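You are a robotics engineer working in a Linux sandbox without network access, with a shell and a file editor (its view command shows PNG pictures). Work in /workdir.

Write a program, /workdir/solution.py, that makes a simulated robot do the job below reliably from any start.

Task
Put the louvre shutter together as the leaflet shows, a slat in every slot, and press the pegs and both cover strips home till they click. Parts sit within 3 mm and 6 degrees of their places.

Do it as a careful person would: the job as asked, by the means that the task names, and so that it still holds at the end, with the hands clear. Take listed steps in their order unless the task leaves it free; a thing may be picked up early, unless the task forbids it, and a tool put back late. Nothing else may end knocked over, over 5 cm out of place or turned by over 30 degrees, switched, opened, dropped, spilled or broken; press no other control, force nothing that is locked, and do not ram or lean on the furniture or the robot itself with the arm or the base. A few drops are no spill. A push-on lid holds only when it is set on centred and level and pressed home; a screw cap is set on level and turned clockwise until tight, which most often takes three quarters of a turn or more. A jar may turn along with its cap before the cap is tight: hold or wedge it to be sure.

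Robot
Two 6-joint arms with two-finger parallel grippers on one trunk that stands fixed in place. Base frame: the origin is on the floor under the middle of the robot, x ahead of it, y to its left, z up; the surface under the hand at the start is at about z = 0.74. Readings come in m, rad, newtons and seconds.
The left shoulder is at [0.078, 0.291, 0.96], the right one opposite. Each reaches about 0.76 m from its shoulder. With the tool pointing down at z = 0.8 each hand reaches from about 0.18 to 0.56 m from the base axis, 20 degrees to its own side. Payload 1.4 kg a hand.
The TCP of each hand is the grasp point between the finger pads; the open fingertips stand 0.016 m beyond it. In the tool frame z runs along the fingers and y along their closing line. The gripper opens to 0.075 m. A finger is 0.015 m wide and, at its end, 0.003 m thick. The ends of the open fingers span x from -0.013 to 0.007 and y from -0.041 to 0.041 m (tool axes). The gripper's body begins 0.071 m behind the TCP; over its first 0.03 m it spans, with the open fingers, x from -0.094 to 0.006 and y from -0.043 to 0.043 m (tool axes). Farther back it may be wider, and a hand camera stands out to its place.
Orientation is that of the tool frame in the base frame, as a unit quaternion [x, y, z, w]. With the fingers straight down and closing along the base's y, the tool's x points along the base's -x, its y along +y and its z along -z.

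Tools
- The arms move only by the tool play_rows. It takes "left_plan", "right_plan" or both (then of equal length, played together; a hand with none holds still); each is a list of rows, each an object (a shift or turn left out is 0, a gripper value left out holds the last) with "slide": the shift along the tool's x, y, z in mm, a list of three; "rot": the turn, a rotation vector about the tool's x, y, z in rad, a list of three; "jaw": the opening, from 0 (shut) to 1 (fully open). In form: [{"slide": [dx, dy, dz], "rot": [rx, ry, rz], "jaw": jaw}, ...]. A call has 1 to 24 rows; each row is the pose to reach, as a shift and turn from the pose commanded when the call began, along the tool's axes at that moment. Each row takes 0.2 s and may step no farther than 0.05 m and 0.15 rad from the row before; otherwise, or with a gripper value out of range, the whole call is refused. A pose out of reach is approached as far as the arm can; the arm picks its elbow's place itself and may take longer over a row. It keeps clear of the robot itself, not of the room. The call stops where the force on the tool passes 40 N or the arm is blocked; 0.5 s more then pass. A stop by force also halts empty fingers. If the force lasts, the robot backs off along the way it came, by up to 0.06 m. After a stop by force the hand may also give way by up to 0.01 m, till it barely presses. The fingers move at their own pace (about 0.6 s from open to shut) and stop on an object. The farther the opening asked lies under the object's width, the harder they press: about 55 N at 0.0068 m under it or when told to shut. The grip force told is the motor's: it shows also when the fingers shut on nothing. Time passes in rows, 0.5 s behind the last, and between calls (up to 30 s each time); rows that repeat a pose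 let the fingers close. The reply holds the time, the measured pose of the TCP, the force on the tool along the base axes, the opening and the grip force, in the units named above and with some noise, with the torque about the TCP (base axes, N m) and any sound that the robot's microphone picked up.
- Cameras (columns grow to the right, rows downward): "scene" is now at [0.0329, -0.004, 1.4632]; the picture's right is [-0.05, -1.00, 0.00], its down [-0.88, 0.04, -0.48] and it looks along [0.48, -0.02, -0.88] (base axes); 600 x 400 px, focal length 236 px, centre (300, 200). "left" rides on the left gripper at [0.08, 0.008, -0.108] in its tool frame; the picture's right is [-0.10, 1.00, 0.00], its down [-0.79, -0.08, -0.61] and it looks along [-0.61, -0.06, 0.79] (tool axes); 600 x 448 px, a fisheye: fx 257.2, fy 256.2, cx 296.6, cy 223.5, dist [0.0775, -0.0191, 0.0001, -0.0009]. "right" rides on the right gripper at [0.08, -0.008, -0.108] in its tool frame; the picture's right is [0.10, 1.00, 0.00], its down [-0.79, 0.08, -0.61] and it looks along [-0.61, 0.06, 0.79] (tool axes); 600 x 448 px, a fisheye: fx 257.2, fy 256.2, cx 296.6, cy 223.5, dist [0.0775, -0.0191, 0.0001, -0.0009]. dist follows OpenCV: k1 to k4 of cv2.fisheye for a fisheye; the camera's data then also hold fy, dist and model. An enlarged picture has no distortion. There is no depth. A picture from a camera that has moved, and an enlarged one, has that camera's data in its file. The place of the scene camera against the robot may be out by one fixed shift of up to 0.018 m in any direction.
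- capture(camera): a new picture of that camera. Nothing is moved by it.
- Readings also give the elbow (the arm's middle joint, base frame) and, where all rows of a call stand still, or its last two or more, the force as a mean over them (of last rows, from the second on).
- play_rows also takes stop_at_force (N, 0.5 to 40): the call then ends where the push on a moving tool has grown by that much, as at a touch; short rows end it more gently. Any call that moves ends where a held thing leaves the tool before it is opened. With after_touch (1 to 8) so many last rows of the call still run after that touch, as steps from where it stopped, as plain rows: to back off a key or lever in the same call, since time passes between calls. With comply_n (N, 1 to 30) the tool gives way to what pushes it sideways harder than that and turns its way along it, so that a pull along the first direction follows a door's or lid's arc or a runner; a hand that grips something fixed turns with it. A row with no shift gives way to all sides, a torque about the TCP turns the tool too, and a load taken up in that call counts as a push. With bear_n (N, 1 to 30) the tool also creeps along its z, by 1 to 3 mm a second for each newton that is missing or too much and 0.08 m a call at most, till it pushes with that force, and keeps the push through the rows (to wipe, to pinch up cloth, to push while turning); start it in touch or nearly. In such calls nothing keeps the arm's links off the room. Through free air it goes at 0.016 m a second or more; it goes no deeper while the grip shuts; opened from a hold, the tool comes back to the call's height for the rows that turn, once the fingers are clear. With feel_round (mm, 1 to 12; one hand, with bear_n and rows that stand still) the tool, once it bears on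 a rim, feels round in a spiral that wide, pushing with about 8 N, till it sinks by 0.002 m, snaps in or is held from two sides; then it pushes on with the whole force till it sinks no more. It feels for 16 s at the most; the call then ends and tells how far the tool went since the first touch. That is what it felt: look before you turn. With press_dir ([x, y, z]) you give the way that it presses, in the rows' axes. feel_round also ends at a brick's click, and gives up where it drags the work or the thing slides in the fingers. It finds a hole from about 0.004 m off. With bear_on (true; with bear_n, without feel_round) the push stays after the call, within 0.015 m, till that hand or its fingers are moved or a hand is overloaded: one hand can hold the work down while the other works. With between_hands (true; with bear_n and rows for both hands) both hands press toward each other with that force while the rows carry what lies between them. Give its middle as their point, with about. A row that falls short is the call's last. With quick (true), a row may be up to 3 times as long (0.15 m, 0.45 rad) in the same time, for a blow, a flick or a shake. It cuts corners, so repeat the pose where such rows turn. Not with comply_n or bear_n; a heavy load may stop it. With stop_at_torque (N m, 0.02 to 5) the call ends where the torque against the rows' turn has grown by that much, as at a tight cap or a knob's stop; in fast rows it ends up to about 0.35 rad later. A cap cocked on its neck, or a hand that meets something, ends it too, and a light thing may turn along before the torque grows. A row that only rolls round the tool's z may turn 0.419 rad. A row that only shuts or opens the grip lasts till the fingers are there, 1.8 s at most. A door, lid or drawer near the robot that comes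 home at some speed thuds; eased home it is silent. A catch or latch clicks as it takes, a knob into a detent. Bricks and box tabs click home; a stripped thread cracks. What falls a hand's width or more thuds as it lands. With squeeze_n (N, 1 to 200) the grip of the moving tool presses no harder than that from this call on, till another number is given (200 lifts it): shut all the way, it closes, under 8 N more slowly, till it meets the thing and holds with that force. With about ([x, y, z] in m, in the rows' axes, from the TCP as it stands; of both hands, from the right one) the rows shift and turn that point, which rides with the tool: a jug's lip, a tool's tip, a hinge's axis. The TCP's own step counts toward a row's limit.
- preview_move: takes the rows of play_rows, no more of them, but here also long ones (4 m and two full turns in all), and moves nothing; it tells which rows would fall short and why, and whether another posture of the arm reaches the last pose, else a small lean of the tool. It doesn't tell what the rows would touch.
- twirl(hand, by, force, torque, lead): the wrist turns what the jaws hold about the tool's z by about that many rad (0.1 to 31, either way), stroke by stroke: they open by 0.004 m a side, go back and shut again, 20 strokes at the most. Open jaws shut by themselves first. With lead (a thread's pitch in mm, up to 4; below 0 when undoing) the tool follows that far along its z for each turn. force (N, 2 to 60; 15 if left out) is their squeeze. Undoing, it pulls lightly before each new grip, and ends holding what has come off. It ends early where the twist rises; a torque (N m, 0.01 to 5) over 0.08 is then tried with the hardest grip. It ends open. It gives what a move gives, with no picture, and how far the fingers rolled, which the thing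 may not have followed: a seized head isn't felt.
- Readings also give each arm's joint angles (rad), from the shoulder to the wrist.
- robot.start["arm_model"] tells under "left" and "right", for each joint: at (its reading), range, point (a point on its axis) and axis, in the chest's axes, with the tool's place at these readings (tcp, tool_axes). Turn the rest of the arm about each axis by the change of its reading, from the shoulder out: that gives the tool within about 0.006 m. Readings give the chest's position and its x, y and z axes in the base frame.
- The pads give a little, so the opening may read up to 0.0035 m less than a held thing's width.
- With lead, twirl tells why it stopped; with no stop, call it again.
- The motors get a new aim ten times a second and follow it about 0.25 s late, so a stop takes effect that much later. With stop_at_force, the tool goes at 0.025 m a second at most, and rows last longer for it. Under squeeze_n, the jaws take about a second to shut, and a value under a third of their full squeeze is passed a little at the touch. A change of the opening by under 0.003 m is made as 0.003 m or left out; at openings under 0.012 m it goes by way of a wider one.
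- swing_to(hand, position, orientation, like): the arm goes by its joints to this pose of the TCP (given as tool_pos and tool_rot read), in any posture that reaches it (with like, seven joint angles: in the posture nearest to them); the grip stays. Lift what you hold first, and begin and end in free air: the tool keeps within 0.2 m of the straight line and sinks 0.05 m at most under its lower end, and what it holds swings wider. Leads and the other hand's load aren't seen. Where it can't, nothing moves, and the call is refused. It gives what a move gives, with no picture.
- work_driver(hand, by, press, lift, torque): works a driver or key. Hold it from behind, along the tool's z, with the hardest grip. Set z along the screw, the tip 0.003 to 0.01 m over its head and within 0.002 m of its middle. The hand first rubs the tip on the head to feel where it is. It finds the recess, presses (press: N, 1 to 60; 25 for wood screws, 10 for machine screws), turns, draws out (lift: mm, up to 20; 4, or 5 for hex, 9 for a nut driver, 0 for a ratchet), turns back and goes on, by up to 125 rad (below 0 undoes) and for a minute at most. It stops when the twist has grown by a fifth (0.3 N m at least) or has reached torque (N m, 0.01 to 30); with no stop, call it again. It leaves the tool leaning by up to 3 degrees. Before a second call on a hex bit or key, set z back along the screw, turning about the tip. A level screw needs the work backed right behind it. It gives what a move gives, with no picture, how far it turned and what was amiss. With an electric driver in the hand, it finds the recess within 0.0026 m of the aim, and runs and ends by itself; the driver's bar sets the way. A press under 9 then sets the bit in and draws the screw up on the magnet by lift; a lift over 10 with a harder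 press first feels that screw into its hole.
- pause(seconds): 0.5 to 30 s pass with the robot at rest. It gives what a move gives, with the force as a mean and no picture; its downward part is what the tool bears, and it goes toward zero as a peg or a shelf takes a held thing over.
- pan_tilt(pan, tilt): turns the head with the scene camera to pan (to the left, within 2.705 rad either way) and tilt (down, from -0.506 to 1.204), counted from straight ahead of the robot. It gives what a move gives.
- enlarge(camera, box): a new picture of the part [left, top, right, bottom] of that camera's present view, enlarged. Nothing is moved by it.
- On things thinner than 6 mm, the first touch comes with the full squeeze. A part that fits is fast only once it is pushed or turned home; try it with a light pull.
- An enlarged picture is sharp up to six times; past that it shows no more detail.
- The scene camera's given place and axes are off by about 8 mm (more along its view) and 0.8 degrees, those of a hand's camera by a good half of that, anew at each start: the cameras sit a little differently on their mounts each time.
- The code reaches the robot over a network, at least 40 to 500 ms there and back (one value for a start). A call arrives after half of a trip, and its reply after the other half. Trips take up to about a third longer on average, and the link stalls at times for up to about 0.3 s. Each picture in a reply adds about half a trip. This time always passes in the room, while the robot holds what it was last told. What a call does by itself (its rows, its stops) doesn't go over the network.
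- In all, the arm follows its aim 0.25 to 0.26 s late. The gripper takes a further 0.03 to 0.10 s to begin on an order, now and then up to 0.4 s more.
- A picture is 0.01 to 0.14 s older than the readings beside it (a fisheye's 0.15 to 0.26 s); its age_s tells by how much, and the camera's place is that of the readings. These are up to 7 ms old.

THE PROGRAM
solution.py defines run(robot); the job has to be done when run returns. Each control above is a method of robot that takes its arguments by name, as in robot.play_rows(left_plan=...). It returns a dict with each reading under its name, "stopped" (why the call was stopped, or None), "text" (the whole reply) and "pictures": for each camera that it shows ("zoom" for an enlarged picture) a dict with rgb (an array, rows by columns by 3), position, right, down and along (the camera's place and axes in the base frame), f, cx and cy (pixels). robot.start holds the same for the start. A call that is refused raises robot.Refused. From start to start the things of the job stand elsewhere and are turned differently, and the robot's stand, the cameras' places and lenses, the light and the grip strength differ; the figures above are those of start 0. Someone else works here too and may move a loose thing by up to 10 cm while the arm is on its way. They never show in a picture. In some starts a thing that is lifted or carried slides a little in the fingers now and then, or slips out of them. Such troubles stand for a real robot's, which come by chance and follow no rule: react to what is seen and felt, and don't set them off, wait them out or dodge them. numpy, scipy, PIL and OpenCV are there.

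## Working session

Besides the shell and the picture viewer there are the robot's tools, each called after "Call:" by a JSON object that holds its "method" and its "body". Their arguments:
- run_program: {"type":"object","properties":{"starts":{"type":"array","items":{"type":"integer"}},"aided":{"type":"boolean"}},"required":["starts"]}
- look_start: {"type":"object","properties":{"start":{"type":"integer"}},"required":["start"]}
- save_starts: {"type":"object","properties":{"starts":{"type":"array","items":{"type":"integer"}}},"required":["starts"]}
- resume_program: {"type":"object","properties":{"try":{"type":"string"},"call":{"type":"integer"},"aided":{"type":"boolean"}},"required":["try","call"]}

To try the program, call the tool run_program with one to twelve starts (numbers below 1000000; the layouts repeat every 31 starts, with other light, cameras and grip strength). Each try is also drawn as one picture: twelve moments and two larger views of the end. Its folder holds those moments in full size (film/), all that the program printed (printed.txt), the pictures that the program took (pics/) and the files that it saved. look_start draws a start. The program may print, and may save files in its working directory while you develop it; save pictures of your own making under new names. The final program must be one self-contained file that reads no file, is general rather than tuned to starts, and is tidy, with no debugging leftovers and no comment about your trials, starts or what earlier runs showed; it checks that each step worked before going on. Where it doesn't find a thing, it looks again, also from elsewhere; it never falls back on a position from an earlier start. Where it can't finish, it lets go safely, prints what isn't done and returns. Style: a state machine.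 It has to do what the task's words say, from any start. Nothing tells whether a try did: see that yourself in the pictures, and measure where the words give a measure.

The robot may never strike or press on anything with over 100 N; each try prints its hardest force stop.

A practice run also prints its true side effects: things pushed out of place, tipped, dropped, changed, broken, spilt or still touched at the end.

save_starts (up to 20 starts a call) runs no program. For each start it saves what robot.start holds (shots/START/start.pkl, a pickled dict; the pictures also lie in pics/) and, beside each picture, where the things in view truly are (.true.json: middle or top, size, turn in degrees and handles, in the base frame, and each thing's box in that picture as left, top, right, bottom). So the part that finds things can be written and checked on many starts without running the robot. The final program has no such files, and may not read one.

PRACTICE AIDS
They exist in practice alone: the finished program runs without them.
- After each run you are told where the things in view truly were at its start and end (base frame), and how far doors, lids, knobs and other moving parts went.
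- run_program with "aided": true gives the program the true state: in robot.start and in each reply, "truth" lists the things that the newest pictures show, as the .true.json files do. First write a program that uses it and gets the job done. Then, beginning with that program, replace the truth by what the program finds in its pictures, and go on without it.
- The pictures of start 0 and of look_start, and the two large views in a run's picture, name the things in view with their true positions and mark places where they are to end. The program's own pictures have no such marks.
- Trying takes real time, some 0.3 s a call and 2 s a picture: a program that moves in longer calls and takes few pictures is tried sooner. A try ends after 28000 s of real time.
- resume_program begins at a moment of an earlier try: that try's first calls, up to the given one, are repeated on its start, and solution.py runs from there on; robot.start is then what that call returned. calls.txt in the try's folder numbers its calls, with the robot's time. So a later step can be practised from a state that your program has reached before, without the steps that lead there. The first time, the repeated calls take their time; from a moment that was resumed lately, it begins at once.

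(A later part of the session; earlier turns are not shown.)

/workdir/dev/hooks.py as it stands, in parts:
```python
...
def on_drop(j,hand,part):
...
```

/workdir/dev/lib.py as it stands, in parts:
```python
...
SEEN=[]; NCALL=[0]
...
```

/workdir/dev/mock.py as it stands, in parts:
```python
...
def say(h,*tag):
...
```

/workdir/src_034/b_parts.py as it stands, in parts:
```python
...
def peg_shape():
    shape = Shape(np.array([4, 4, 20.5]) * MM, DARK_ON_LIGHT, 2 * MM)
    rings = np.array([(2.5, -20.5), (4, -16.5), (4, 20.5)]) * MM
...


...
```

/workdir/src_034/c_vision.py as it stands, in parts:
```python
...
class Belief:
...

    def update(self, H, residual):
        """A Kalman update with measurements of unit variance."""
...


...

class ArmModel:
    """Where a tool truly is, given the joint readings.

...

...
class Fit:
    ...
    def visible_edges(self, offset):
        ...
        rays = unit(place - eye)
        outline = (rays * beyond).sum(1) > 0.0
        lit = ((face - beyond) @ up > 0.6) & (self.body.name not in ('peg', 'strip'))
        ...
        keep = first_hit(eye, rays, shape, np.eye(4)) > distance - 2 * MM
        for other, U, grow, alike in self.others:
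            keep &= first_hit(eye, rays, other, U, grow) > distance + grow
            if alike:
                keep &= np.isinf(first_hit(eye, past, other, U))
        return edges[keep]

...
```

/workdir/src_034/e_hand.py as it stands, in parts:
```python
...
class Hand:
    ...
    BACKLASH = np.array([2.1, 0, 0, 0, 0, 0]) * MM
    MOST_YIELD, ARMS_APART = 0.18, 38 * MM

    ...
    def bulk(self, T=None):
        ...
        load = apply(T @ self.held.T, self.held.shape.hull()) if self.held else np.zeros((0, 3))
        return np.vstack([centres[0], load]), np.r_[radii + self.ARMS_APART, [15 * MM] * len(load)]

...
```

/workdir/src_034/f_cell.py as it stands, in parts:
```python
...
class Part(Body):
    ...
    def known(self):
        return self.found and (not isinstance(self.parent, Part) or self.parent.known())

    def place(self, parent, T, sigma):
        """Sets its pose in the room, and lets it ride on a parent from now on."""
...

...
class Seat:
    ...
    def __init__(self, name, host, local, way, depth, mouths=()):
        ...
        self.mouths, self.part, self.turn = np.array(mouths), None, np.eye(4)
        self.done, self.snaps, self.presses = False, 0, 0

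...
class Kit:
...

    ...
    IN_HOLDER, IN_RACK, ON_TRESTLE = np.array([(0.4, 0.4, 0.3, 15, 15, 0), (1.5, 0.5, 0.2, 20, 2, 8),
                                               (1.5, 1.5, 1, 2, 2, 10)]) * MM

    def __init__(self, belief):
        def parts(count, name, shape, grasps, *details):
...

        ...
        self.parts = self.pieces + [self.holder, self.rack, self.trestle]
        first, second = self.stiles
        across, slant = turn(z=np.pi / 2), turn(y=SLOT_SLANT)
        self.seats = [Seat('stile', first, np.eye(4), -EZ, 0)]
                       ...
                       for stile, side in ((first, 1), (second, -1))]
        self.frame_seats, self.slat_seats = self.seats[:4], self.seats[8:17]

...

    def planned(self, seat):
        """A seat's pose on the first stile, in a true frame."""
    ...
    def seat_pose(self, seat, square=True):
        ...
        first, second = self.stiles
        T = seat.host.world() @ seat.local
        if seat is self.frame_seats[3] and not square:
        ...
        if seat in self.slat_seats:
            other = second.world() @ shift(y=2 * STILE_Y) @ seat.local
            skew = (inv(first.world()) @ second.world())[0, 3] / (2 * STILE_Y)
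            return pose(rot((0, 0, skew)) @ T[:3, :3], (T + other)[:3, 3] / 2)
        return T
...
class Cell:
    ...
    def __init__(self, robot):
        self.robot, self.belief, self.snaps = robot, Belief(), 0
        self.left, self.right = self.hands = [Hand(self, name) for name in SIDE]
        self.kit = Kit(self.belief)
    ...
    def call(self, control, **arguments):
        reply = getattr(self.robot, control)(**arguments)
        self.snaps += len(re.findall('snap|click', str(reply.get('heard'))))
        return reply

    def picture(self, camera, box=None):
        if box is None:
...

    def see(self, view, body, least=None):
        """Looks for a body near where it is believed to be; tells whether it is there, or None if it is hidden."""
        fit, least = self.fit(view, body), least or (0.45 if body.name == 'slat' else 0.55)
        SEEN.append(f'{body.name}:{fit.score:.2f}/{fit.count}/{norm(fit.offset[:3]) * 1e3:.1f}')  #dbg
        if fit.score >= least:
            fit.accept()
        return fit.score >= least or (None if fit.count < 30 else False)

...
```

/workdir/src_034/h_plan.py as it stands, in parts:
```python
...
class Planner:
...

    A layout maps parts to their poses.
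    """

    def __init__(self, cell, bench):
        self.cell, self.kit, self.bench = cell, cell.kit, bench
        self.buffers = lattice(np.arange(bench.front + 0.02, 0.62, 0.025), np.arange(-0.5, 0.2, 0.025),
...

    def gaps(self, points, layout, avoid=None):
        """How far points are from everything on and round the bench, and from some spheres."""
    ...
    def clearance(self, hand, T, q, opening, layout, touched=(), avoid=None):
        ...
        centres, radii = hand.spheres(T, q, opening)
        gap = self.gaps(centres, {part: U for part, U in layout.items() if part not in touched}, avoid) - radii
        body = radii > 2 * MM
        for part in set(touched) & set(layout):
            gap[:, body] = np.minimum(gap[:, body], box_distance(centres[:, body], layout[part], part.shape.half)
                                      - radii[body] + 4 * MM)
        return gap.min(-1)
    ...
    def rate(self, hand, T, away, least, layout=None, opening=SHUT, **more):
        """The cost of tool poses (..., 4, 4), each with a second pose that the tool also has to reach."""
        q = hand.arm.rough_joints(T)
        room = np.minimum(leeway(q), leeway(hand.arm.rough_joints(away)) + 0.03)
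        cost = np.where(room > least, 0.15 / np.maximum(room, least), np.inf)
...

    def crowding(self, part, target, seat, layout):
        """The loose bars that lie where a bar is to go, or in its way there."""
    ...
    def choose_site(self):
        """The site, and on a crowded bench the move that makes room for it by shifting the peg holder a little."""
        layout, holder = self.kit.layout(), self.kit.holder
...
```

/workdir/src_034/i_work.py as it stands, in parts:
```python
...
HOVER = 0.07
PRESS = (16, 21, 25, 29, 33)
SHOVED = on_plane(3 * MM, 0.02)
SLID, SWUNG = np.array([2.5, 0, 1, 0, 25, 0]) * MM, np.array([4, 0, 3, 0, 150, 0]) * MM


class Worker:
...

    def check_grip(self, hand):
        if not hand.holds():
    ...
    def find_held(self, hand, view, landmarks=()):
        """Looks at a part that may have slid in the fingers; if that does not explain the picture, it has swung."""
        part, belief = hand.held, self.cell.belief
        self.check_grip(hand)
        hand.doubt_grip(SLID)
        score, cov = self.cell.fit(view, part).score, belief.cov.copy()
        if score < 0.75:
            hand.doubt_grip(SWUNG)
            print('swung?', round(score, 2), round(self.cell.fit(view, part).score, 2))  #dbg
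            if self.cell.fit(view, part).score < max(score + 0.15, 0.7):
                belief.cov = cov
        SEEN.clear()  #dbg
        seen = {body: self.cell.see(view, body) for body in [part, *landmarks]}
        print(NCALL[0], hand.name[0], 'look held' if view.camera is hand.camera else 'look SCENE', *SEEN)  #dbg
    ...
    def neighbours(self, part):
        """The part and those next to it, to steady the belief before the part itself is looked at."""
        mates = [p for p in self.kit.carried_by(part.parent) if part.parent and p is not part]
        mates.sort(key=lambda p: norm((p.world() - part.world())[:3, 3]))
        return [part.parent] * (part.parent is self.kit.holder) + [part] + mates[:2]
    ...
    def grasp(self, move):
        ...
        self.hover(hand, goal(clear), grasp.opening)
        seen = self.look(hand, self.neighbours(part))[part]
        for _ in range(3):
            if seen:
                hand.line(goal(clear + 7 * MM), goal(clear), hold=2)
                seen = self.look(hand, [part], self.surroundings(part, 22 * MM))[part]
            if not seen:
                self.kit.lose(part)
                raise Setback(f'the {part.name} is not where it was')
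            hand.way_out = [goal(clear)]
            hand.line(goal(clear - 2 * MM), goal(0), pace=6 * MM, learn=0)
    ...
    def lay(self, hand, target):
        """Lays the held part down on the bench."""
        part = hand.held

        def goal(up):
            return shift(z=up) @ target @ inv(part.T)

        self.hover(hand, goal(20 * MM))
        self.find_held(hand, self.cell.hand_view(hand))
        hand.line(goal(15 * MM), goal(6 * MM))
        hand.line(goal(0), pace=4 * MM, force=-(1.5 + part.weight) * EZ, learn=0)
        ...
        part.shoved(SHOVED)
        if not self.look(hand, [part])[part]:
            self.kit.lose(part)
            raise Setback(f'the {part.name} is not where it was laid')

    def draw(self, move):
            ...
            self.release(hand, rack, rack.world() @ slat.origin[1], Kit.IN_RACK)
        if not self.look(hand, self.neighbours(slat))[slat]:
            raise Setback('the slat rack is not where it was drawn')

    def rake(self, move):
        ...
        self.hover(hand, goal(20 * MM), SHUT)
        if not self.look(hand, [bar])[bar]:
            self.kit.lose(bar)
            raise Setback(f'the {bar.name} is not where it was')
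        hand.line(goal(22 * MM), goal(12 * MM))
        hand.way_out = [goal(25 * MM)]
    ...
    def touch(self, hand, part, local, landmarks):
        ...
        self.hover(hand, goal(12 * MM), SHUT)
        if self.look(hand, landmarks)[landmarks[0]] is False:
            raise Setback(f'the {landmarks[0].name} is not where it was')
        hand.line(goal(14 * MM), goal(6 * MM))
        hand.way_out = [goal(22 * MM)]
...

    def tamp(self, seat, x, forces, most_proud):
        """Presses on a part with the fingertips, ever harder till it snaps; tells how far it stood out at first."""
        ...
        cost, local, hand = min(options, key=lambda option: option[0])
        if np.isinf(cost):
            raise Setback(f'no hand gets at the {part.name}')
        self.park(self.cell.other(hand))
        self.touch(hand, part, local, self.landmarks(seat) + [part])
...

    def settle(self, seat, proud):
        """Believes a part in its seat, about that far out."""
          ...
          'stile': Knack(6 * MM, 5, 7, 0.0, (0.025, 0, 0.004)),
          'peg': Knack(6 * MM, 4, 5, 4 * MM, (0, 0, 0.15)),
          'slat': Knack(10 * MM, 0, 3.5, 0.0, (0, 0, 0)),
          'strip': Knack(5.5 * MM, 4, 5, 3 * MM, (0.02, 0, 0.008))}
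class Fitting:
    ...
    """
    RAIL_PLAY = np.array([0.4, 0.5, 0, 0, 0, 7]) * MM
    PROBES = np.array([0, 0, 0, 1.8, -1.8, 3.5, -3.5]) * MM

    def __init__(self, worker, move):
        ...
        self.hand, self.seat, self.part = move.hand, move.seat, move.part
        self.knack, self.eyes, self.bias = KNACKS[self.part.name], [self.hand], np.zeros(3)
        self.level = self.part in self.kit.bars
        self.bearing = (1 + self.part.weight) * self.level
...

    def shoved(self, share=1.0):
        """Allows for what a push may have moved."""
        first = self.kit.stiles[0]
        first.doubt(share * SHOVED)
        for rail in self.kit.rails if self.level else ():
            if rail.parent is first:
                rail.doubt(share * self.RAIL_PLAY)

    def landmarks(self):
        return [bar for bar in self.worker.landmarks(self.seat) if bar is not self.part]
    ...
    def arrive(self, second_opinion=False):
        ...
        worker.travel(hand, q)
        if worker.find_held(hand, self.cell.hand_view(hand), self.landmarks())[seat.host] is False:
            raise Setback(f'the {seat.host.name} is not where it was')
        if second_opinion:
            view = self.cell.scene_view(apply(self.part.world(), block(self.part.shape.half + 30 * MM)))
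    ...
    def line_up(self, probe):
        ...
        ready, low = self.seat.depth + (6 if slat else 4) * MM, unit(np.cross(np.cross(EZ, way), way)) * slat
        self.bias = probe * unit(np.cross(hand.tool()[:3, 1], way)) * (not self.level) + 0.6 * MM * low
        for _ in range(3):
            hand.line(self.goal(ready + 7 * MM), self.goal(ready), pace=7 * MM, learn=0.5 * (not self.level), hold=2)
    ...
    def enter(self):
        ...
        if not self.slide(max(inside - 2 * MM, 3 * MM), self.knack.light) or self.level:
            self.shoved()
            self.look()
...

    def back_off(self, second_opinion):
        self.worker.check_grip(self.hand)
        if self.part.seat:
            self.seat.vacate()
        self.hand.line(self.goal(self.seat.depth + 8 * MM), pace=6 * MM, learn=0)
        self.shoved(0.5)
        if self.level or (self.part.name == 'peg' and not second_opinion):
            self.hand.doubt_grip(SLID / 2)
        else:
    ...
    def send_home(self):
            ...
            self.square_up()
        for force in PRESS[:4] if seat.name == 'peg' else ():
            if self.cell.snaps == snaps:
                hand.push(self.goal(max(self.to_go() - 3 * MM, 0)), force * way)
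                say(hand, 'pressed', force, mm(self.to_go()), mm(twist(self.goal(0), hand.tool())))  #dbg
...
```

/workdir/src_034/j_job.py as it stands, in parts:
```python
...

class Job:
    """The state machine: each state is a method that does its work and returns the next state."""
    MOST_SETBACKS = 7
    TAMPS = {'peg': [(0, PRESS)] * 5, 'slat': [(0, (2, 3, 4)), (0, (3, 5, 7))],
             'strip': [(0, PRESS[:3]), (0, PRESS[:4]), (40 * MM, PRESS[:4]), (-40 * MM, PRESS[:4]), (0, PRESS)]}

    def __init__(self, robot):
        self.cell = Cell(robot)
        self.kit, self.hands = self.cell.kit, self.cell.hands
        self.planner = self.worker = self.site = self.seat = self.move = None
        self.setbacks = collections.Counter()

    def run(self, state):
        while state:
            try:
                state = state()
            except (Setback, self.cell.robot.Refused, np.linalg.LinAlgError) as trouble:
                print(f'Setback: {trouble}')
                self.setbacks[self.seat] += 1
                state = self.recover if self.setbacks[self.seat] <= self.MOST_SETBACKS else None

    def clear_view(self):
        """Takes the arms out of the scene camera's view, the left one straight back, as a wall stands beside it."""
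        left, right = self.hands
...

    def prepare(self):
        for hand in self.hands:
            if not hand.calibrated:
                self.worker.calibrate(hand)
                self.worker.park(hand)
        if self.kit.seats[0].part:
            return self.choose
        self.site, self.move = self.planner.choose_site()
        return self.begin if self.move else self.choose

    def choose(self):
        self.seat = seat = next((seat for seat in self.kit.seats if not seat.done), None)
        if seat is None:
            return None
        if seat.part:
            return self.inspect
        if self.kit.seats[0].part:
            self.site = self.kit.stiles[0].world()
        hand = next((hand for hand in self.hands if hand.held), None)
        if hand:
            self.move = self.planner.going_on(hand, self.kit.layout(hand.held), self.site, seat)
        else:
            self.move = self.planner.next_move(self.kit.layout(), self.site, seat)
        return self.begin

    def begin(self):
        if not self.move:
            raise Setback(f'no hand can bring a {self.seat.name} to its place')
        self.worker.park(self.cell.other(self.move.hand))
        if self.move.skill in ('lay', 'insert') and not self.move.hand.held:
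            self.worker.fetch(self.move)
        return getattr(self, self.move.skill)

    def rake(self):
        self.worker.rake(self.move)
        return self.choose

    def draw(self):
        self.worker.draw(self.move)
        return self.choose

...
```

View /tmp/a.png

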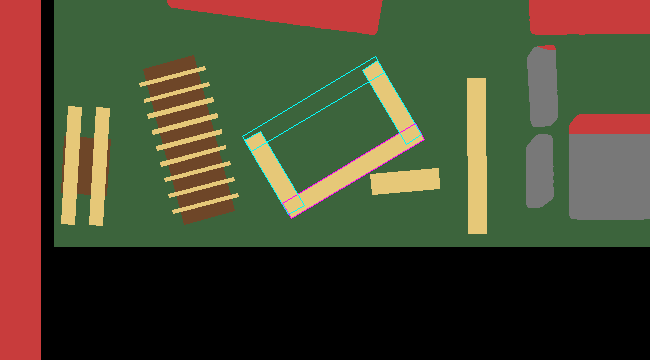

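```bash
cd /workdir; cat > /tmp/ed1.py <<'E'
import re
def sub(fn,a,b,n=1):
    p='/workdir/src/'+fn; s=open(p).read(); assert s.count(a)>=1,(fn,a); assert n==0 or s.count(a)==n,(fn,a,s.count(a)); open(p,'w').write(s.replace(a,b))
E
cat > /tmp/ed2.py <<'E'
exec(open('/tmp/ed1.py').read())
# vision
sub('b_parts.py','DARK_ON_LIGHT, 2 * MM)','DARK_ON_LIGHT, MM)')
sub('c_vision.py','''outline = (rays * beyond).sum(1) > 0.0''','''outline = (rays * beyond).sum(1) > -0.02''')
sub('c_vision.py','''        for other, U, grow, alike in self.others:
            keep &= first_hit(eye, rays, other, U, grow) > distance + grow
            if alike:
                keep &= np.isinf(first_hit(eye, past, other, U))
''','''        own = first_hit(eye, past, shape, np.eye(4)) + 8 * MM
        for other, U, grow, alike in self.others:
            keep &= first_hit(eye, rays, other, U, grow) > distance + grow
            if alike:
                keep &= first_hit(eye, past, other, U) >= own
''')
sub('c_vision.py','''    def update(self, H, residual):''','''    def loosen(self, moves):
        """Allows for bodies having moved together, each by a shift and turn in its parent's axes."""
        mode = np.zeros(len(self.cov))
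        for body, move in moves.items():
            mode[body.at] = (np.reshape(move, (2, 3)) @ body.T[:3, :3]).ravel()
        self.cov += np.outer(mode, mode)

    def update(self, H, residual):''')
sub('c_vision.py','''class ArmModel:''','''SHOVED = on_plane(3 * MM, 0.02)


class ArmModel:''')
sub('i_work.py','SHOVED = on_plane(3 * MM, 0.02)\n','')
# hand
sub('e_hand.py','''    MOST_YIELD, ARMS_APART = 0.18, 38 * MM''','''    MOST_YIELD = 0.18''')
sub('e_hand.py','radii + self.ARMS_APART','radii + self.cell.arms_apart')
# cell
sub('f_cell.py','''    def place(self, parent, T, sigma):''','''    def bearer(self):
        """The part on the bench or in a hand that this one rides on, or else itself."""
        return self.parent.bearer() if isinstance(self.parent, Part) else self

    def place(self, parent, T, sigma):''')
sub('f_cell.py','''        return self.found and (not isinstance(self.parent, Part) or self.parent.known())''','''        return self.found and self.bearer().found''')
sub('f_cell.py','''                                               (1.5, 1.5, 1, 2, 2, 10)]) * MM
''','''                                               (1.5, 1.5, 1, 2, 2, 10)]) * MM
    PLAY = {'rail': np.array([0.4, 0.5, 0, 0, 0, 7]) * MM, 'stile': np.array([0, 1, 0, 0, 0, 6]) * MM}
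''')
sub('f_cell.py','''self.frame_seats, self.slat_seats = self.seats[:4], self.seats[8:17]''','''self.frame_seats, self.peg_seats, self.slat_seats = self.seats[:4], self.seats[4:8], self.seats[8:17]''')
sub('f_cell.py','''    def planned(self, seat):''','''    def shove(self, share=1.0):
        """Allows for a push having moved the frame, set it askew, or opened joints that have no pegs yet."""
        first, second = self.stiles
        first.doubt(share * SHOVED)
        riders = [part for part in self.carried_by(first) if part.name not in ('peg', 'strip')]
        for part in riders:
            if part.name in self.PLAY and not all(seat.snaps for seat in self.peg_seats):
                part.doubt(share * self.PLAY[part.name])
        if second in riders:
            moves = {part: (PEG_Y, 0, 0, 0, 0, 1) for part in riders} | {second: (2 * PEG_Y, 0, 0, 0, 0, 0)}
            first.belief.loosen({part: 0.012 * share * np.array(move) for part, move in moves.items()})

    def racking(self):
        """How far the second stile is shifted along the first."""
        return twist(self.stiles[0].world(), self.stiles[1].world())[0]

    def planned(self, seat):''')
sub('f_cell.py','''            skew = (inv(first.world()) @ second.world())[0, 3] / (2 * STILE_Y)
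            return pose(rot((0, 0, skew)) @ T[:3, :3], (T + other)[:3, 3] / 2)''','''            return pose(rot((0, 0, self.racking() / (2 * STILE_Y))) @ T[:3, :3], (T + other)[:3, 3] / 2)''')
sub('f_cell.py','''        first, second = self.stiles
        T = seat.host.world() @ seat.local''','''        T = seat.host.world() @ seat.local''')
sub('f_cell.py','other = second.world() @ shift','other = self.stiles[1].world() @ shift')
sub('f_cell.py','''        self.robot, self.belief, self.snaps = robot, Belief(), 0
''','''        self.robot, self.belief, self.snaps, self.arms_apart = robot, Belief(), 0, 38 * MM
''')
sub('f_cell.py','''        self.snaps += len(re.findall('snap|click', str(reply.get('heard'))))
''','''        self.snaps += len(re.findall('snap|click', str(reply.get('heard'))))
        if 'meet the other arm' in reply['text']:
            self.arms_apart = min(self.arms_apart + 12 * MM, 65 * MM)
''')
sub('f_cell.py','''        """Looks for a body near where it is believed to be; tells whether it is there, or None if it is hidden."""
        fit, least = self.fit(view, body), least or (0.45 if body.name == 'slat' else 0.55)
''','''        """Looks for a part near where it is believed to be; tells whether it is there, or None if that is unclear."""
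        fit, least = self.fit(view, body), least or (0.45 if body.name == 'slat' else 0.55)
        if fit.count >= 30 and fit.score < 0.6 and body.bearer().parent is None:
            fit = self.fit_wider(view, fit, lambda: body.bearer().shoved(SHOVED))
''')
sub('f_cell.py','''(None if fit.count < 30 else False)''','''(None if fit.count < 30 or fit.score > 0.3 else False)''')
sub('f_cell.py','''    def see(self, view, body, least=None):''','''    def fit_wider(self, view, fit, add_doubt):
        """Tries a poor fit again with more doubt, which is kept only if it explains the picture far better."""
        cov = self.belief.cov.copy()
        add_doubt()
        wider = self.fit(view, fit.body)
        SEEN.append(f'wider{fit.score:.2f}>{wider.score:.2f}')  #dbg
        if wider.score > max(fit.score + 0.15, 0.7):
            return wider
        self.belief.cov = cov
        return fit

    def see(self, view, body, least=None):''')
# planner
sub('h_plan.py','''    A layout maps parts to their poses.
''','''    A layout maps parts to their poses. The margin is room that is asked for beyond the usual.
''')
sub('h_plan.py','self.cell, self.kit, self.bench = cell, cell.kit, bench','self.cell, self.kit, self.bench, self.margin = cell, cell.kit, bench, 0.0')
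sub('h_plan.py','''    def gaps(self, points''','''    def leniently(self, plan, *arguments, margins=(0, -4 * MM, -8 * MM)):
        """What a planning method finds with the widest of some margins."""
        for self.margin in margins:
            found = plan(*arguments)
            if found:
                break
        print('MARGIN', mm(self.margin), bool(found)) if self.margin != margins[0] else None  #dbg
        self.margin = 0.0
        return found

    def gaps(self, points''')
sub('h_plan.py','''        gap = self.gaps(centres, {part: U for part, U in layout.items() if part not in touched}, avoid) - radii
        body = radii > 2 * MM
''','''        body = radii > 2 * MM
        gap = self.gaps(centres, {part: U for part, U in layout.items() if part not in touched}, avoid)
        gap -= radii + self.margin * body
''')
sub('h_plan.py','''        q = hand.arm.rough_joints(T)
        room =''','''        q, least = hand.arm.rough_joints(T), least + 4 * self.margin
        room =''')
sub('h_plan.py','''    def crowding(self''','''    def tamping(self, part, x):
        """The move in which shut fingers press on a part, at some place along it."""
        spot, moves = shift(x, 0, part.shape.half[2]), []
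        for hand in self.cell.hands:
            cost, local = self.fingering(hand, part.world(), spot[None], np.zeros(1), self.kit.layout(),
                                         yaws=(0, np.pi) if part.name == 'slat' else ALL_ROUND)
            moves.append(Move(cost, 'tamp', hand, part, Grasp(None, local, None, SHUT, 0), None, part.seat))
        return cheapest(moves)

    def squaring(self):
        """The move in which a hand takes a stile by one of its pegs, to slide it along."""
        layout, moves = self.kit.layout(), []
        for hand, seat in itertools.product(self.cell.hands, self.kit.peg_seats):
            costs = self.taking(hand, seat.part, layout[seat.part], layout)
            moves.append(Move(costs.min(), 'square', hand, seat.part, seat.part.grasps.pick(costs), None, seat))
        return cheapest(moves)

    def crowding(self''')
sub('h_plan.py','''        """The site, and on a crowded bench the move that makes room for it by shifting the peg holder a little."""''','''        """The site, if there is one, and on a crowded bench the move that makes room by shifting the peg holder."""''')
sub('h_plan.py','''        if np.isinf(cost):
            raise Setback('there is no room for the shutter')
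        return site, move''','''        return (site, move) if cost < UNFINISHED or (np.isfinite(cost) and self.margin < 0) else None''')
# worker
sub('i_work.py','''    def check_grip(self, hand):''','''    def confirm(self, hand, part):
        """Makes sure that a part is where it is believed to be; if that is unclear, its neighbours vouch for it."""
        seen = self.look(hand, self.neighbours(part))
        if seen[part] is False or True not in seen.values():
            self.kit.lose(part)
            raise Setback(f'the {part.name} is not where it was expected')

    def check_frame(self, seen):
        verdicts = [verdict for part, verdict in seen.items() if part.seat and part.bulky]
        if verdicts.count(True) <= verdicts.count(False):
            raise Setback('the frame is not where it was')

    def check_grip(self, hand):''')
sub('i_work.py','''        part, belief = hand.held, self.cell.belief
        self.check_grip(hand)
        hand.doubt_grip(SLID)
        score, cov = self.cell.fit(view, part).score, belief.cov.copy()
        if score < 0.75:
            hand.doubt_grip(SWUNG)
            print('swung?', round(score, 2), round(self.cell.fit(view, part).score, 2))  #dbg
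            if self.cell.fit(view, part).score < max(score + 0.15, 0.7):
                belief.cov = cov
        SEEN.clear()  #dbg
''','''        part = hand.held
        self.check_grip(hand)
        hand.doubt_grip(SLID)
        SEEN.clear()  #dbg
        fit = self.cell.fit(view, part)
        if fit.score < 0.75:
            self.cell.fit_wider(view, fit, lambda: hand.doubt_grip(SWUNG))
''')
sub('i_work.py','''        mates = [p for p in self.kit.carried_by(part.parent) if part.parent and p is not part]
''','''        if part.seat:
            return [bar for bar in self.landmarks(part.seat) if bar is not part] + [part]
        mates = [p for p in self.kit.carried_by(part.parent) if part.parent and p is not part]
''')
sub('i_work.py','''        seen = self.look(hand, self.neighbours(part))[part]
        for _ in range(3):
            if seen:
                hand.line(goal(clear + 7 * MM), goal(clear), hold=2)
                seen = self.look(hand, [part], self.surroundings(part, 22 * MM))[part]
            if not seen:
                self.kit.lose(part)
                raise Setback(f'the {part.name} is not where it was')
''','''        self.confirm(hand, part)
        for _ in range(3):
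            hand.line(goal(clear + 7 * MM), goal(clear), hold=2)
            if self.look(hand, [part], self.surroundings(part, 22 * MM))[part] is False:
                self.confirm(hand, part)
''')
sub('i_work.py','''        if not self.look(hand, [part])[part]:
            self.kit.lose(part)
            raise Setback(f'the {part.name} is not where it was laid')
''','''        self.confirm(hand, part)
''')
sub('i_work.py','''        if not self.look(hand, self.neighbours(slat))[slat]:
            raise Setback('the slat rack is not where it was drawn')
''','''        if True not in self.look(hand, self.neighbours(slat)).values():
            raise Setback('the slat rack is not where it was drawn')

    def square(self, move):
        """Slides a stile along by one of its pegs, pushing ever harder till it lies level with the other."""
        hand, seat, first = move.hand, move.seat, self.kit.stiles[0]
        self.grasp(move)
        self.check_grip(hand)
        start, way = hand.tool(), first.world()[:3, 0] * self.kit.racking() * (1 if seat.host is first else -1)
        for force in np.arange(0, 5, 0.3):
            if (hand.tool() - start)[:3, 3] @ unit(way) < norm(way) - 0.5 * MM:
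                hand.push(shift(*way) @ start, force * unit(way))
                say(hand, 'squaring', round(force, 1), mm(way), mm((hand.tool() - start)[:3, 3]))  #dbg
        self.release(hand, seat.host, self.kit.seat_pose(seat) @ seat.turn, Kit.IN_HOLDER)
        self.kit.shove(1.5)
        self.look(hand, self.landmarks(seat))
''')
sub('i_work.py','''        if not self.look(hand, [bar])[bar]:
            self.kit.lose(bar)
            raise Setback(f'the {bar.name} is not where it was')
''','''        self.confirm(hand, bar)
''')
sub('i_work.py','''        if not self.look(hand, [bar])[bar]:
            self.kit.lose(bar)
            raise Setback(f'the {bar.name} is not where it was drawn')
''','''        self.confirm(hand, bar)
''')
sub('i_work.py','''        if self.look(hand, landmarks)[landmarks[0]] is False:
            raise Setback(f'the {landmarks[0].name} is not where it was')
''','''        self.check_frame(self.look(hand, landmarks))
''')
s=open('/workdir/src/i_work.py').read()
a=s.index('    def tamp(self'); b=s.index('    def settle(self')
s=s[:a]+'''    def tamp(self, move, forces):
        """Presses on a part with the fingertips, ever harder till it snaps or is home; tells how far it stands out.

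        Only light pushes tell that, as the fingertips give under hard ones.
        """
        hand, seat, part, local, snaps = move.hand, move.seat, move.part, move.grasp.taken, self.cell.snaps
        self.touch(hand, part, local, self.landmarks(seat) + [part])
        home, way = self.kit.seat_pose(seat) @ seat.turn @ local, seat.direction()
        proud = np.inf

        def miss():
            return apply(hand.tool(), FINGERTIP * EZ) - apply(home, FINGERTIP * EZ)

        for force in forces:
            hand.push(shift(*(3 * MM + miss() @ way) * way) @ home, force * way)
            say(hand, 'tamped', force, mm(-miss() @ way), mm(twist(home, hand.tool())))  #dbg
            proud = min(proud, -miss() @ way) if force < 26 else proud
            if (self.cell.snaps > snaps or norm(np.cross(miss(), way)) > 9 * MM
                    or (force > 15 and proud > STUCK[seat.name]) or (seat.name == 'slat' and proud < MM)):
                break
        seat.snaps += self.cell.snaps - snaps
        self.withdraw(hand)
        self.settle(seat, 0 if seat.snaps else proud)
        self.kit.shove(0.6)
        self.look(hand, self.landmarks(seat) + [part])
        print('   to go', mm(self.kit.to_go(seat, part)))  #dbg
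        return proud

'''+s[b:]
open('/workdir/src/i_work.py','w').write(s)
sub('i_work.py','''PRESS = (16, 21, 25, 29, 33)
''','''PRESS = (10, 16, 21, 25, 29)
STUCK = {'peg': 11 * MM, 'slat': 30 * MM, 'strip': 4.5 * MM}  # standing out farther, a part has missed its way
''')
sub('i_work.py',"""'peg': Knack(6 * MM, 4, 5, 4 * MM, (0, 0, 0.15)),
          'slat': Knack(10 * MM, 0, 3.5, 0.0, (0, 0, 0)),""","""'peg': Knack(6 * MM, 0, 4, 4 * MM, (0, 0, 0)),
          'slat': Knack(10 * MM, 0, 3, 0.7 * MM, (0, 0, 0)),""")
sub('i_work.py','''    RAIL_PLAY = np.array([0.4, 0.5, 0, 0, 0, 7]) * MM
''','')
sub('i_work.py','''    def shoved(self, share=1.0):
        """Allows for what a push may have moved."""
        first = self.kit.stiles[0]
        first.doubt(share * SHOVED)
        for rail in self.kit.rails if self.level else ():
            if rail.parent is first:
                rail.doubt(share * self.RAIL_PLAY)

''','')
sub('i_work.py','self.shoved(','self.kit.shove(',0)
sub('i_work.py','''        if worker.find_held(hand, self.cell.hand_view(hand), self.landmarks())[seat.host] is False:
            raise Setback(f'the {seat.host.name} is not where it was')
''','''        worker.check_frame(worker.find_held(hand, self.cell.hand_view(hand), self.landmarks()))
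''')
sub('i_work.py','''        self.knack, self.eyes, self.bias = KNACKS[self.part.name], [self.hand], np.zeros(3)
''','''        self.knack, self.eyes = KNACKS[self.part.name], [self.hand]
        self.bias, self.drift = np.zeros((2, 3))
''')
sub('i_work.py','''(not self.level) + 0.6 * MM * low
''','''(not self.level) + 0.6 * MM * low - self.drift
''')
sub('i_work.py','''    def back_off(self, second_opinion):
        self.worker.check_grip(self.hand)
''','''    def back_off(self, second_opinion):
        """A peg or strip that has missed stays where it came down, which tells how to aim the next time."""
        self.worker.check_grip(self.hand)
        if self.seat.name in ('peg', 'strip'):
            miss = (self.part.world() - self.kit.seat_pose(self.seat))[:3, 3] * (1, 1, 0)
            self.drift = np.clip(self.drift + 0.6 * miss, -2 * MM, 2 * MM)
            print('   miss', mm(miss))  #dbg
''')
sub('i_work.py','''        for force in PRESS[:4] if seat.name == 'peg' else ():
            if self.cell.snaps == snaps:
''','''        for force in PRESS[:4] if seat.name == 'peg' else ():
            if self.cell.snaps == snaps and (force < 20 or self.to_go() < STUCK['peg']):
''')
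s=open('/workdir/src/j_job.py').read()
a=s.index('class Job:'); b=s.index('    def clear_view')
s=s[:a]+'''class Job:
    """The state machine: each state is a method that does its work and returns the next state."""
    MOST_SETBACKS = 7
    TAMPS = {'peg': [(0, PRESS)] * 5, 'slat': [(0, (1.5, 2.5, 4)), (0, (2, 4, 6)), (0, (3, 5, 7))],
             'strip': [(0, PRESS[1:4]), (0, PRESS[1:]), (40 * MM, PRESS[1:]), (-40 * MM, PRESS[1:]), (0, PRESS[1:])]}

    def __init__(self, robot):
        self.cell = Cell(robot)
        self.kit, self.hands = self.cell.kit, self.cell.hands
        self.planner = self.worker = self.site = self.seat = self.move = None
        self.setbacks, self.findings, self.reviewed = collections.Counter(), collections.Counter(), False

    def run(self, state):
        while state:
            try:
                state = state()
            except (Setback, self.cell.robot.Refused, np.linalg.LinAlgError) as trouble:
                print(f'Setback: {trouble}')
                self.setbacks[self.seat] += 1
                spent = self.setbacks[self.seat] - self.MOST_SETBACKS
                state = self.recover if spent <= 0 else self.give_up if spent <= 2 else self.report

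'''+s[b:]
a=s.index('    def prepare(self')
s=s[:a]+'''    def prepare(self):
        for hand in self.hands:
            if not hand.calibrated:
                self.worker.calibrate(hand)
                self.worker.park(hand)
        if self.kit.seats[0].part:
            return self.choose
        plan = self.planner.leniently(self.planner.choose_site, margins=(6 * MM, 0, -4 * MM))
        if not plan:
            raise Setback('there is no room for the shutter')
        self.site, self.move = plan
        return self.begin if self.move else self.choose

    def choose(self):
        """Turns to the next seat. The work is looked over before the strips cover it, and at the end."""
        self.seat = seat = next((seat for seat in self.kit.seats if not seat.done), None)
        hand, planner = next((hand for hand in self.hands if hand.held), None), self.planner
        if seat and seat.part:
            return self.inspect
        if seat in (self.kit.seats[-2], None) and not self.reviewed and not hand:
            return self.review
        if seat is None:
            return self.report
        if self.kit.seats[0].part:
            self.site = self.kit.stiles[0].world()
        if hand:
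            self.move = planner.leniently(planner.going_on, hand, self.kit.layout(hand.held), self.site, seat)
        else:
            self.move = planner.leniently(planner.next_move, self.kit.layout(), self.site, seat)
        return self.begin

    def begin(self):
        if not self.move:
            raise Setback(f'no hand can bring a {self.seat.name} to its place')
        self.reviewed = False
        self.worker.park(self.cell.other(self.move.hand))
        if self.move.skill in ('lay', 'insert') and not self.move.hand.held:
            self.worker.fetch(self.move)
        return getattr(self, self.move.skill)

    def rake(self):
        self.worker.rake(self.move)
        return self.choose

    def draw(self):
        self.worker.draw(self.move)
        return self.choose

    def square(self):
        self.worker.square(self.move)
        return self.choose

    def lay(self):
        move = self.move
        self.worker.lay(move.hand, move.target)
        if move.seat:
            move.seat.fill(move.part)
        return self.choose

    def insert(self):
        Fitting(self.worker, self.move).run()
        return self.choose

    def inspect(self):
        """Judges how a part sits: it is done, or a joint has to be mended, or it has to be pressed home."""
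        seat, part = self.seat, self.seat.part
        gap, skew = self.kit.to_go(seat, part), self.kit.skew(seat, part)
        print('   inspect', part.name, mm(gap), mm(skew), seat.snaps, seat.presses, seat.mends)  #dbg
        if part in self.kit.bars:
            seat.done = seat.mends > 1 or (gap < 1.5 * MM and skew < 0.012)
            return self.choose if seat.done else self.mend(seat)
        seat.done = gap < 2.5 * MM and not seat.presses if part.name == 'slat' else seat.snaps > 0
        if seat.done:
            return self.choose
        if part.name == 'peg' and gap > STUCK['peg'] and seat.mends <= seat.presses:
            return self.mend(self.kit.frame_seats[-1])
        return self.press_home()

    def mend(self, joint):
        """Plans to take a bar where it sits and push it home once more."""
        self.seat.mends += 1
        self.move = self.planner.leniently(self.planner.transfer, joint.part, self.kit.layout(),
                                           self.kit.seat_pose(joint), joint)
        return self.begin if self.move else self.choose

    def press_home(self):
        tamps = self.TAMPS[self.seat.name]
        x, _ = tamps[min(self.seat.presses, len(tamps) - 1)]
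        self.move = self.planner.leniently(self.planner.tamping, self.seat.part, x)
        return self.begin

    def tamp(self):
        """A part that stays far out has missed its seat, and one that the fingers do not meet is not there."""
        seat, tamps = self.seat, self.TAMPS[self.seat.name]
        proud = self.worker.tamp(self.move, tamps[min(seat.presses, len(tamps) - 1)][1])
        seat.presses += 1
        there = proud > -4.5 * MM
        home = proud < 2.5 * MM if seat.name == 'slat' else proud < 1.3 * MM and seat.presses >= len(tamps)
        seat.done = (home and there) or seat.snaps > 0
        if seat.done or (there and seat.presses < len(tamps) and (proud < STUCK[seat.name] or seat.name == 'peg')):
            return self.choose
        self.kit.lose(seat.part)
        raise Setback(f'the {seat.name} does not go home')

    def review(self):
        """Looks the shutter over with the hands away; a frame that is askew and slats that stand out are seen to."""
        kit, seen = self.kit, {}
        for hand in self.hands:
            self.worker.park(hand)
        view = self.cell.scene_view(apply(kit.stiles[0].world() @ FRAME_BOX[0], block(FRAME_BOX[1])))
        kit.shove()
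        SEEN.clear()  #dbg
        for part in (seat.part for seat in kit.seats if seat.part):
            part.doubt(np.array([0, 0, 2, 0, 20, 0]) * MM * (part.name == 'slat'))
            seen[part] = self.cell.see(view, part)
        print(NCALL[0], 'REVIEW', *SEEN, 'racking', mm(kit.racking()), 'to go', *(mm(kit.to_go(p.seat, p)) for p in seen))  #dbg
        self.worker.check_frame(seen)
        if abs(kit.racking()) > 1.7 * MM and self.findings['askew'] < 5:
            self.findings['askew'] += 1
            self.move = self.planner.leniently(self.planner.squaring)
            if self.move:
                return self.begin
        for seat in (seat for seat in kit.slat_seats if seat.part and self.findings[seat] < 2):
            if seen[seat.part] is False or kit.to_go(seat, seat.part) > 2.5 * MM:
                seat.done, seat.presses = False, 1
                self.findings[seat] += 1
        self.reviewed = True
        return self.choose

    def free_hands(self, lay_all):
        """What has entered its seat is left there; a held bar, or on request any held part, is laid back."""
        for hand in self.hands:
            if hand.held and hand.held.seat:
                hand.relax()
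        for hand in sorted(self.hands, key=lambda hand: bool(hand.held)):
            part = hand.held
            if part and part.seat:
                proud = self.kit.to_go(part.seat, part)
                self.worker.release(hand, part.seat.host, part.world(), SHOVED)
                self.worker.settle(part.seat, proud)
            elif part and not hand.holds():
                hand.held = None
                self.kit.lose(part)
                on_drop(self, hand, part)  #dbg
            self.worker.withdraw(hand)
        for hand in sorted(self.hands, key=lambda hand: bool(hand.held)):
            if hand.held and (hand.held.bulky or lay_all):
                stand, T = hand.held.origin
                self.worker.lay(hand, stand.world() @ T if stand else T)
            self.worker.park(hand)

    def recover(self):
        if self.worker:
            self.free_hands(lay_all=False)
        return self.survey

    def give_up(self):
        if self.worker:
            self.free_hands(lay_all=True)
        return self.report

    def report(self):
        left = collections.Counter(seat.name for seat in self.kit.seats if not seat.done)
        if left:
            print('Not done: ' + ', '.join(f'{count} x {name}' for name, count in left.items()))
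        else:
            print('The shutter is together.' if self.reviewed else 'Not done: the last check of the shutter')


def run(robot):
    job = Job(robot)
    job.run(job.clear_view)
'''
open('/workdir/src/j_job.py','w').write(s)
sub('f_cell.py','self.done, self.snaps, self.presses = False, 0, 0','self.done, self.snaps, self.presses, self.mends = False, 0, 0, 0',2)
E
python3 /tmp/ed2.py && ./mk.sh 'BUDGET=3300' && cat dev/mock.py
```

```text
exec(open('/workdir/dev/lib.py').read())
VERB='-v' in sys.argv
def say(h,*tag):
    if VERB: print(NCALL[0],h.name[0],*tag)
def mm(v): return np.round(np.asarray(v)*1e3,1)
import builtins
def print(*a,**k):
    if VERB or not any(w in str(a) for w in ('look','site','seated','to go','calibrate')): builtins.print(*a,**k)
class Fake:
    class Refused(Exception): pass
    def __init__(s,c): s.c=c; s.T={h.name:forward(h.side,h.aim) for h in c.hands}; s.w={h.name:h.width for h in c.hands}; s.t=0; s.near=1
    def reply(s):
        r=dict(text='',stopped=None,time=s.t)
        for h in s.c.hands:
            q=inverse(h.side,s.T[h.name]); r[h.name+'_joint angles']=np.insert(q,2,0); r[h.name+'_tool_pos']=s.T[h.name][:3,3]; r[h.name+'_grip_width']=s.w[h.name]; r[h.name+'_force']=np.zeros(3)
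        return r
    def play_rows(s,**a):
        NCALL[0]+=1
        for h in s.c.hands:
            rows=a.get(h.name+'_plan')
            if rows:
                assert len(rows)<=24; o=s.T[h.name]; s.t+=.2*len(rows)+.8
                for r in rows:
                    T=o@from_twist(np.r_[np.array(r['slide'])*MM,r['rot']]); d=twist(s.T[h.name],T); assert norm(d[:3])<.05 and norm(d[3:])<.15,d
                    s.T[h.name]=T; q=inverse(h.side,T)
                    if leeway(q)<0: print('LIMIT',h.name,q)
                    if 'jaw' in r:
                        s.w[h.name]=r['jaw']*OPENING
                        if r['jaw']==0 and GRASPING: s.w[h.name]=2*J.move.part.shape.half[1]
        return s.reply()
    def pause(s,**a): return s.reply()
    def pan_tilt(s,**a): return s.reply()
Cell.hand_view=lambda s,h,p=None:types.SimpleNamespace(camera=h.camera)
Cell.see=lambda s,v,b,least=0:True
Cell.scene_view=lambda s,p=None:types.SimpleNamespace(camera=None)
Cell.fit=lambda s,v,b:types.SimpleNamespace(score=1.0,count=100)
GRASPING=[]
_grasp=Worker.grasp
def grasp(s,m):
    _grip=Hand.grip
    def grip(h,o):
        GRASPING.append(1); r=_grip(h,o); GRASPING.clear(); return r
    Hand.grip=grip
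    try: _grasp(s,m)
    finally: Hand.grip=_grip
Worker.grasp=grasp
_tamp=Worker.tamp
def tamp(s,seat,*a):
    r=_tamp(s,seat,*a); seat.snaps+=1; return r
Worker.tamp=tamp
Hand.FRICTION=np.zeros(6)
Hand.FLEX=Hand.BACKLASH=np.zeros(6)
_drive=Hand.drive
def drive(s,goals,force=0*EZ,**how):
    give=s.give(force); give*=s.MOST_YIELD/max(np.abs(give).max(),s.MOST_YIELD); q=goals[-1]+give
    if leeway(q)<0: print('PUSH LIMIT',s.name,force.round(1),q)
    return _drive(s,goals,-s.weight()*EZ,**how)
Hand.drive=drive
for s in [int(a) for a in sys.argv[1:] if a.isdigit()]:
    c0=pickle.load(open(f'/tmp/surv{s}.pkl','rb')); st=pickle.load(open(f'/workdir/shots/{s}/start.pkl','rb'))
    J=Job(types.SimpleNamespace(start=st)); c=J.cell
    for a,b in zip(J.kit.parts,c0.kit.parts): a.T,a.found=b.T,b.found
    for h in c.hands: h.aim=h.motors=h.rest.copy(); h.arm.read(h.rest.copy()); h.calibrated=True
    c.robot=Fake(c); J.planner=Planner(c,c0.bench); J.worker=Worker(c,J.planner); print('== start',s)
    state=J.prepare
    try:
        while state:
            state=state()
            if state==J.begin and J.move: m=J.move; print(f'seat {J.kit.seats.index(J.seat or J.kit.seats[0])} t={c.robot.t:.0f} n={NCALL[0]}',m.skill,m.hand.name,m.part.name,bool(m.seat),round(m.cost,1))
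    except Setback as e: print('SETBACK',e)
```

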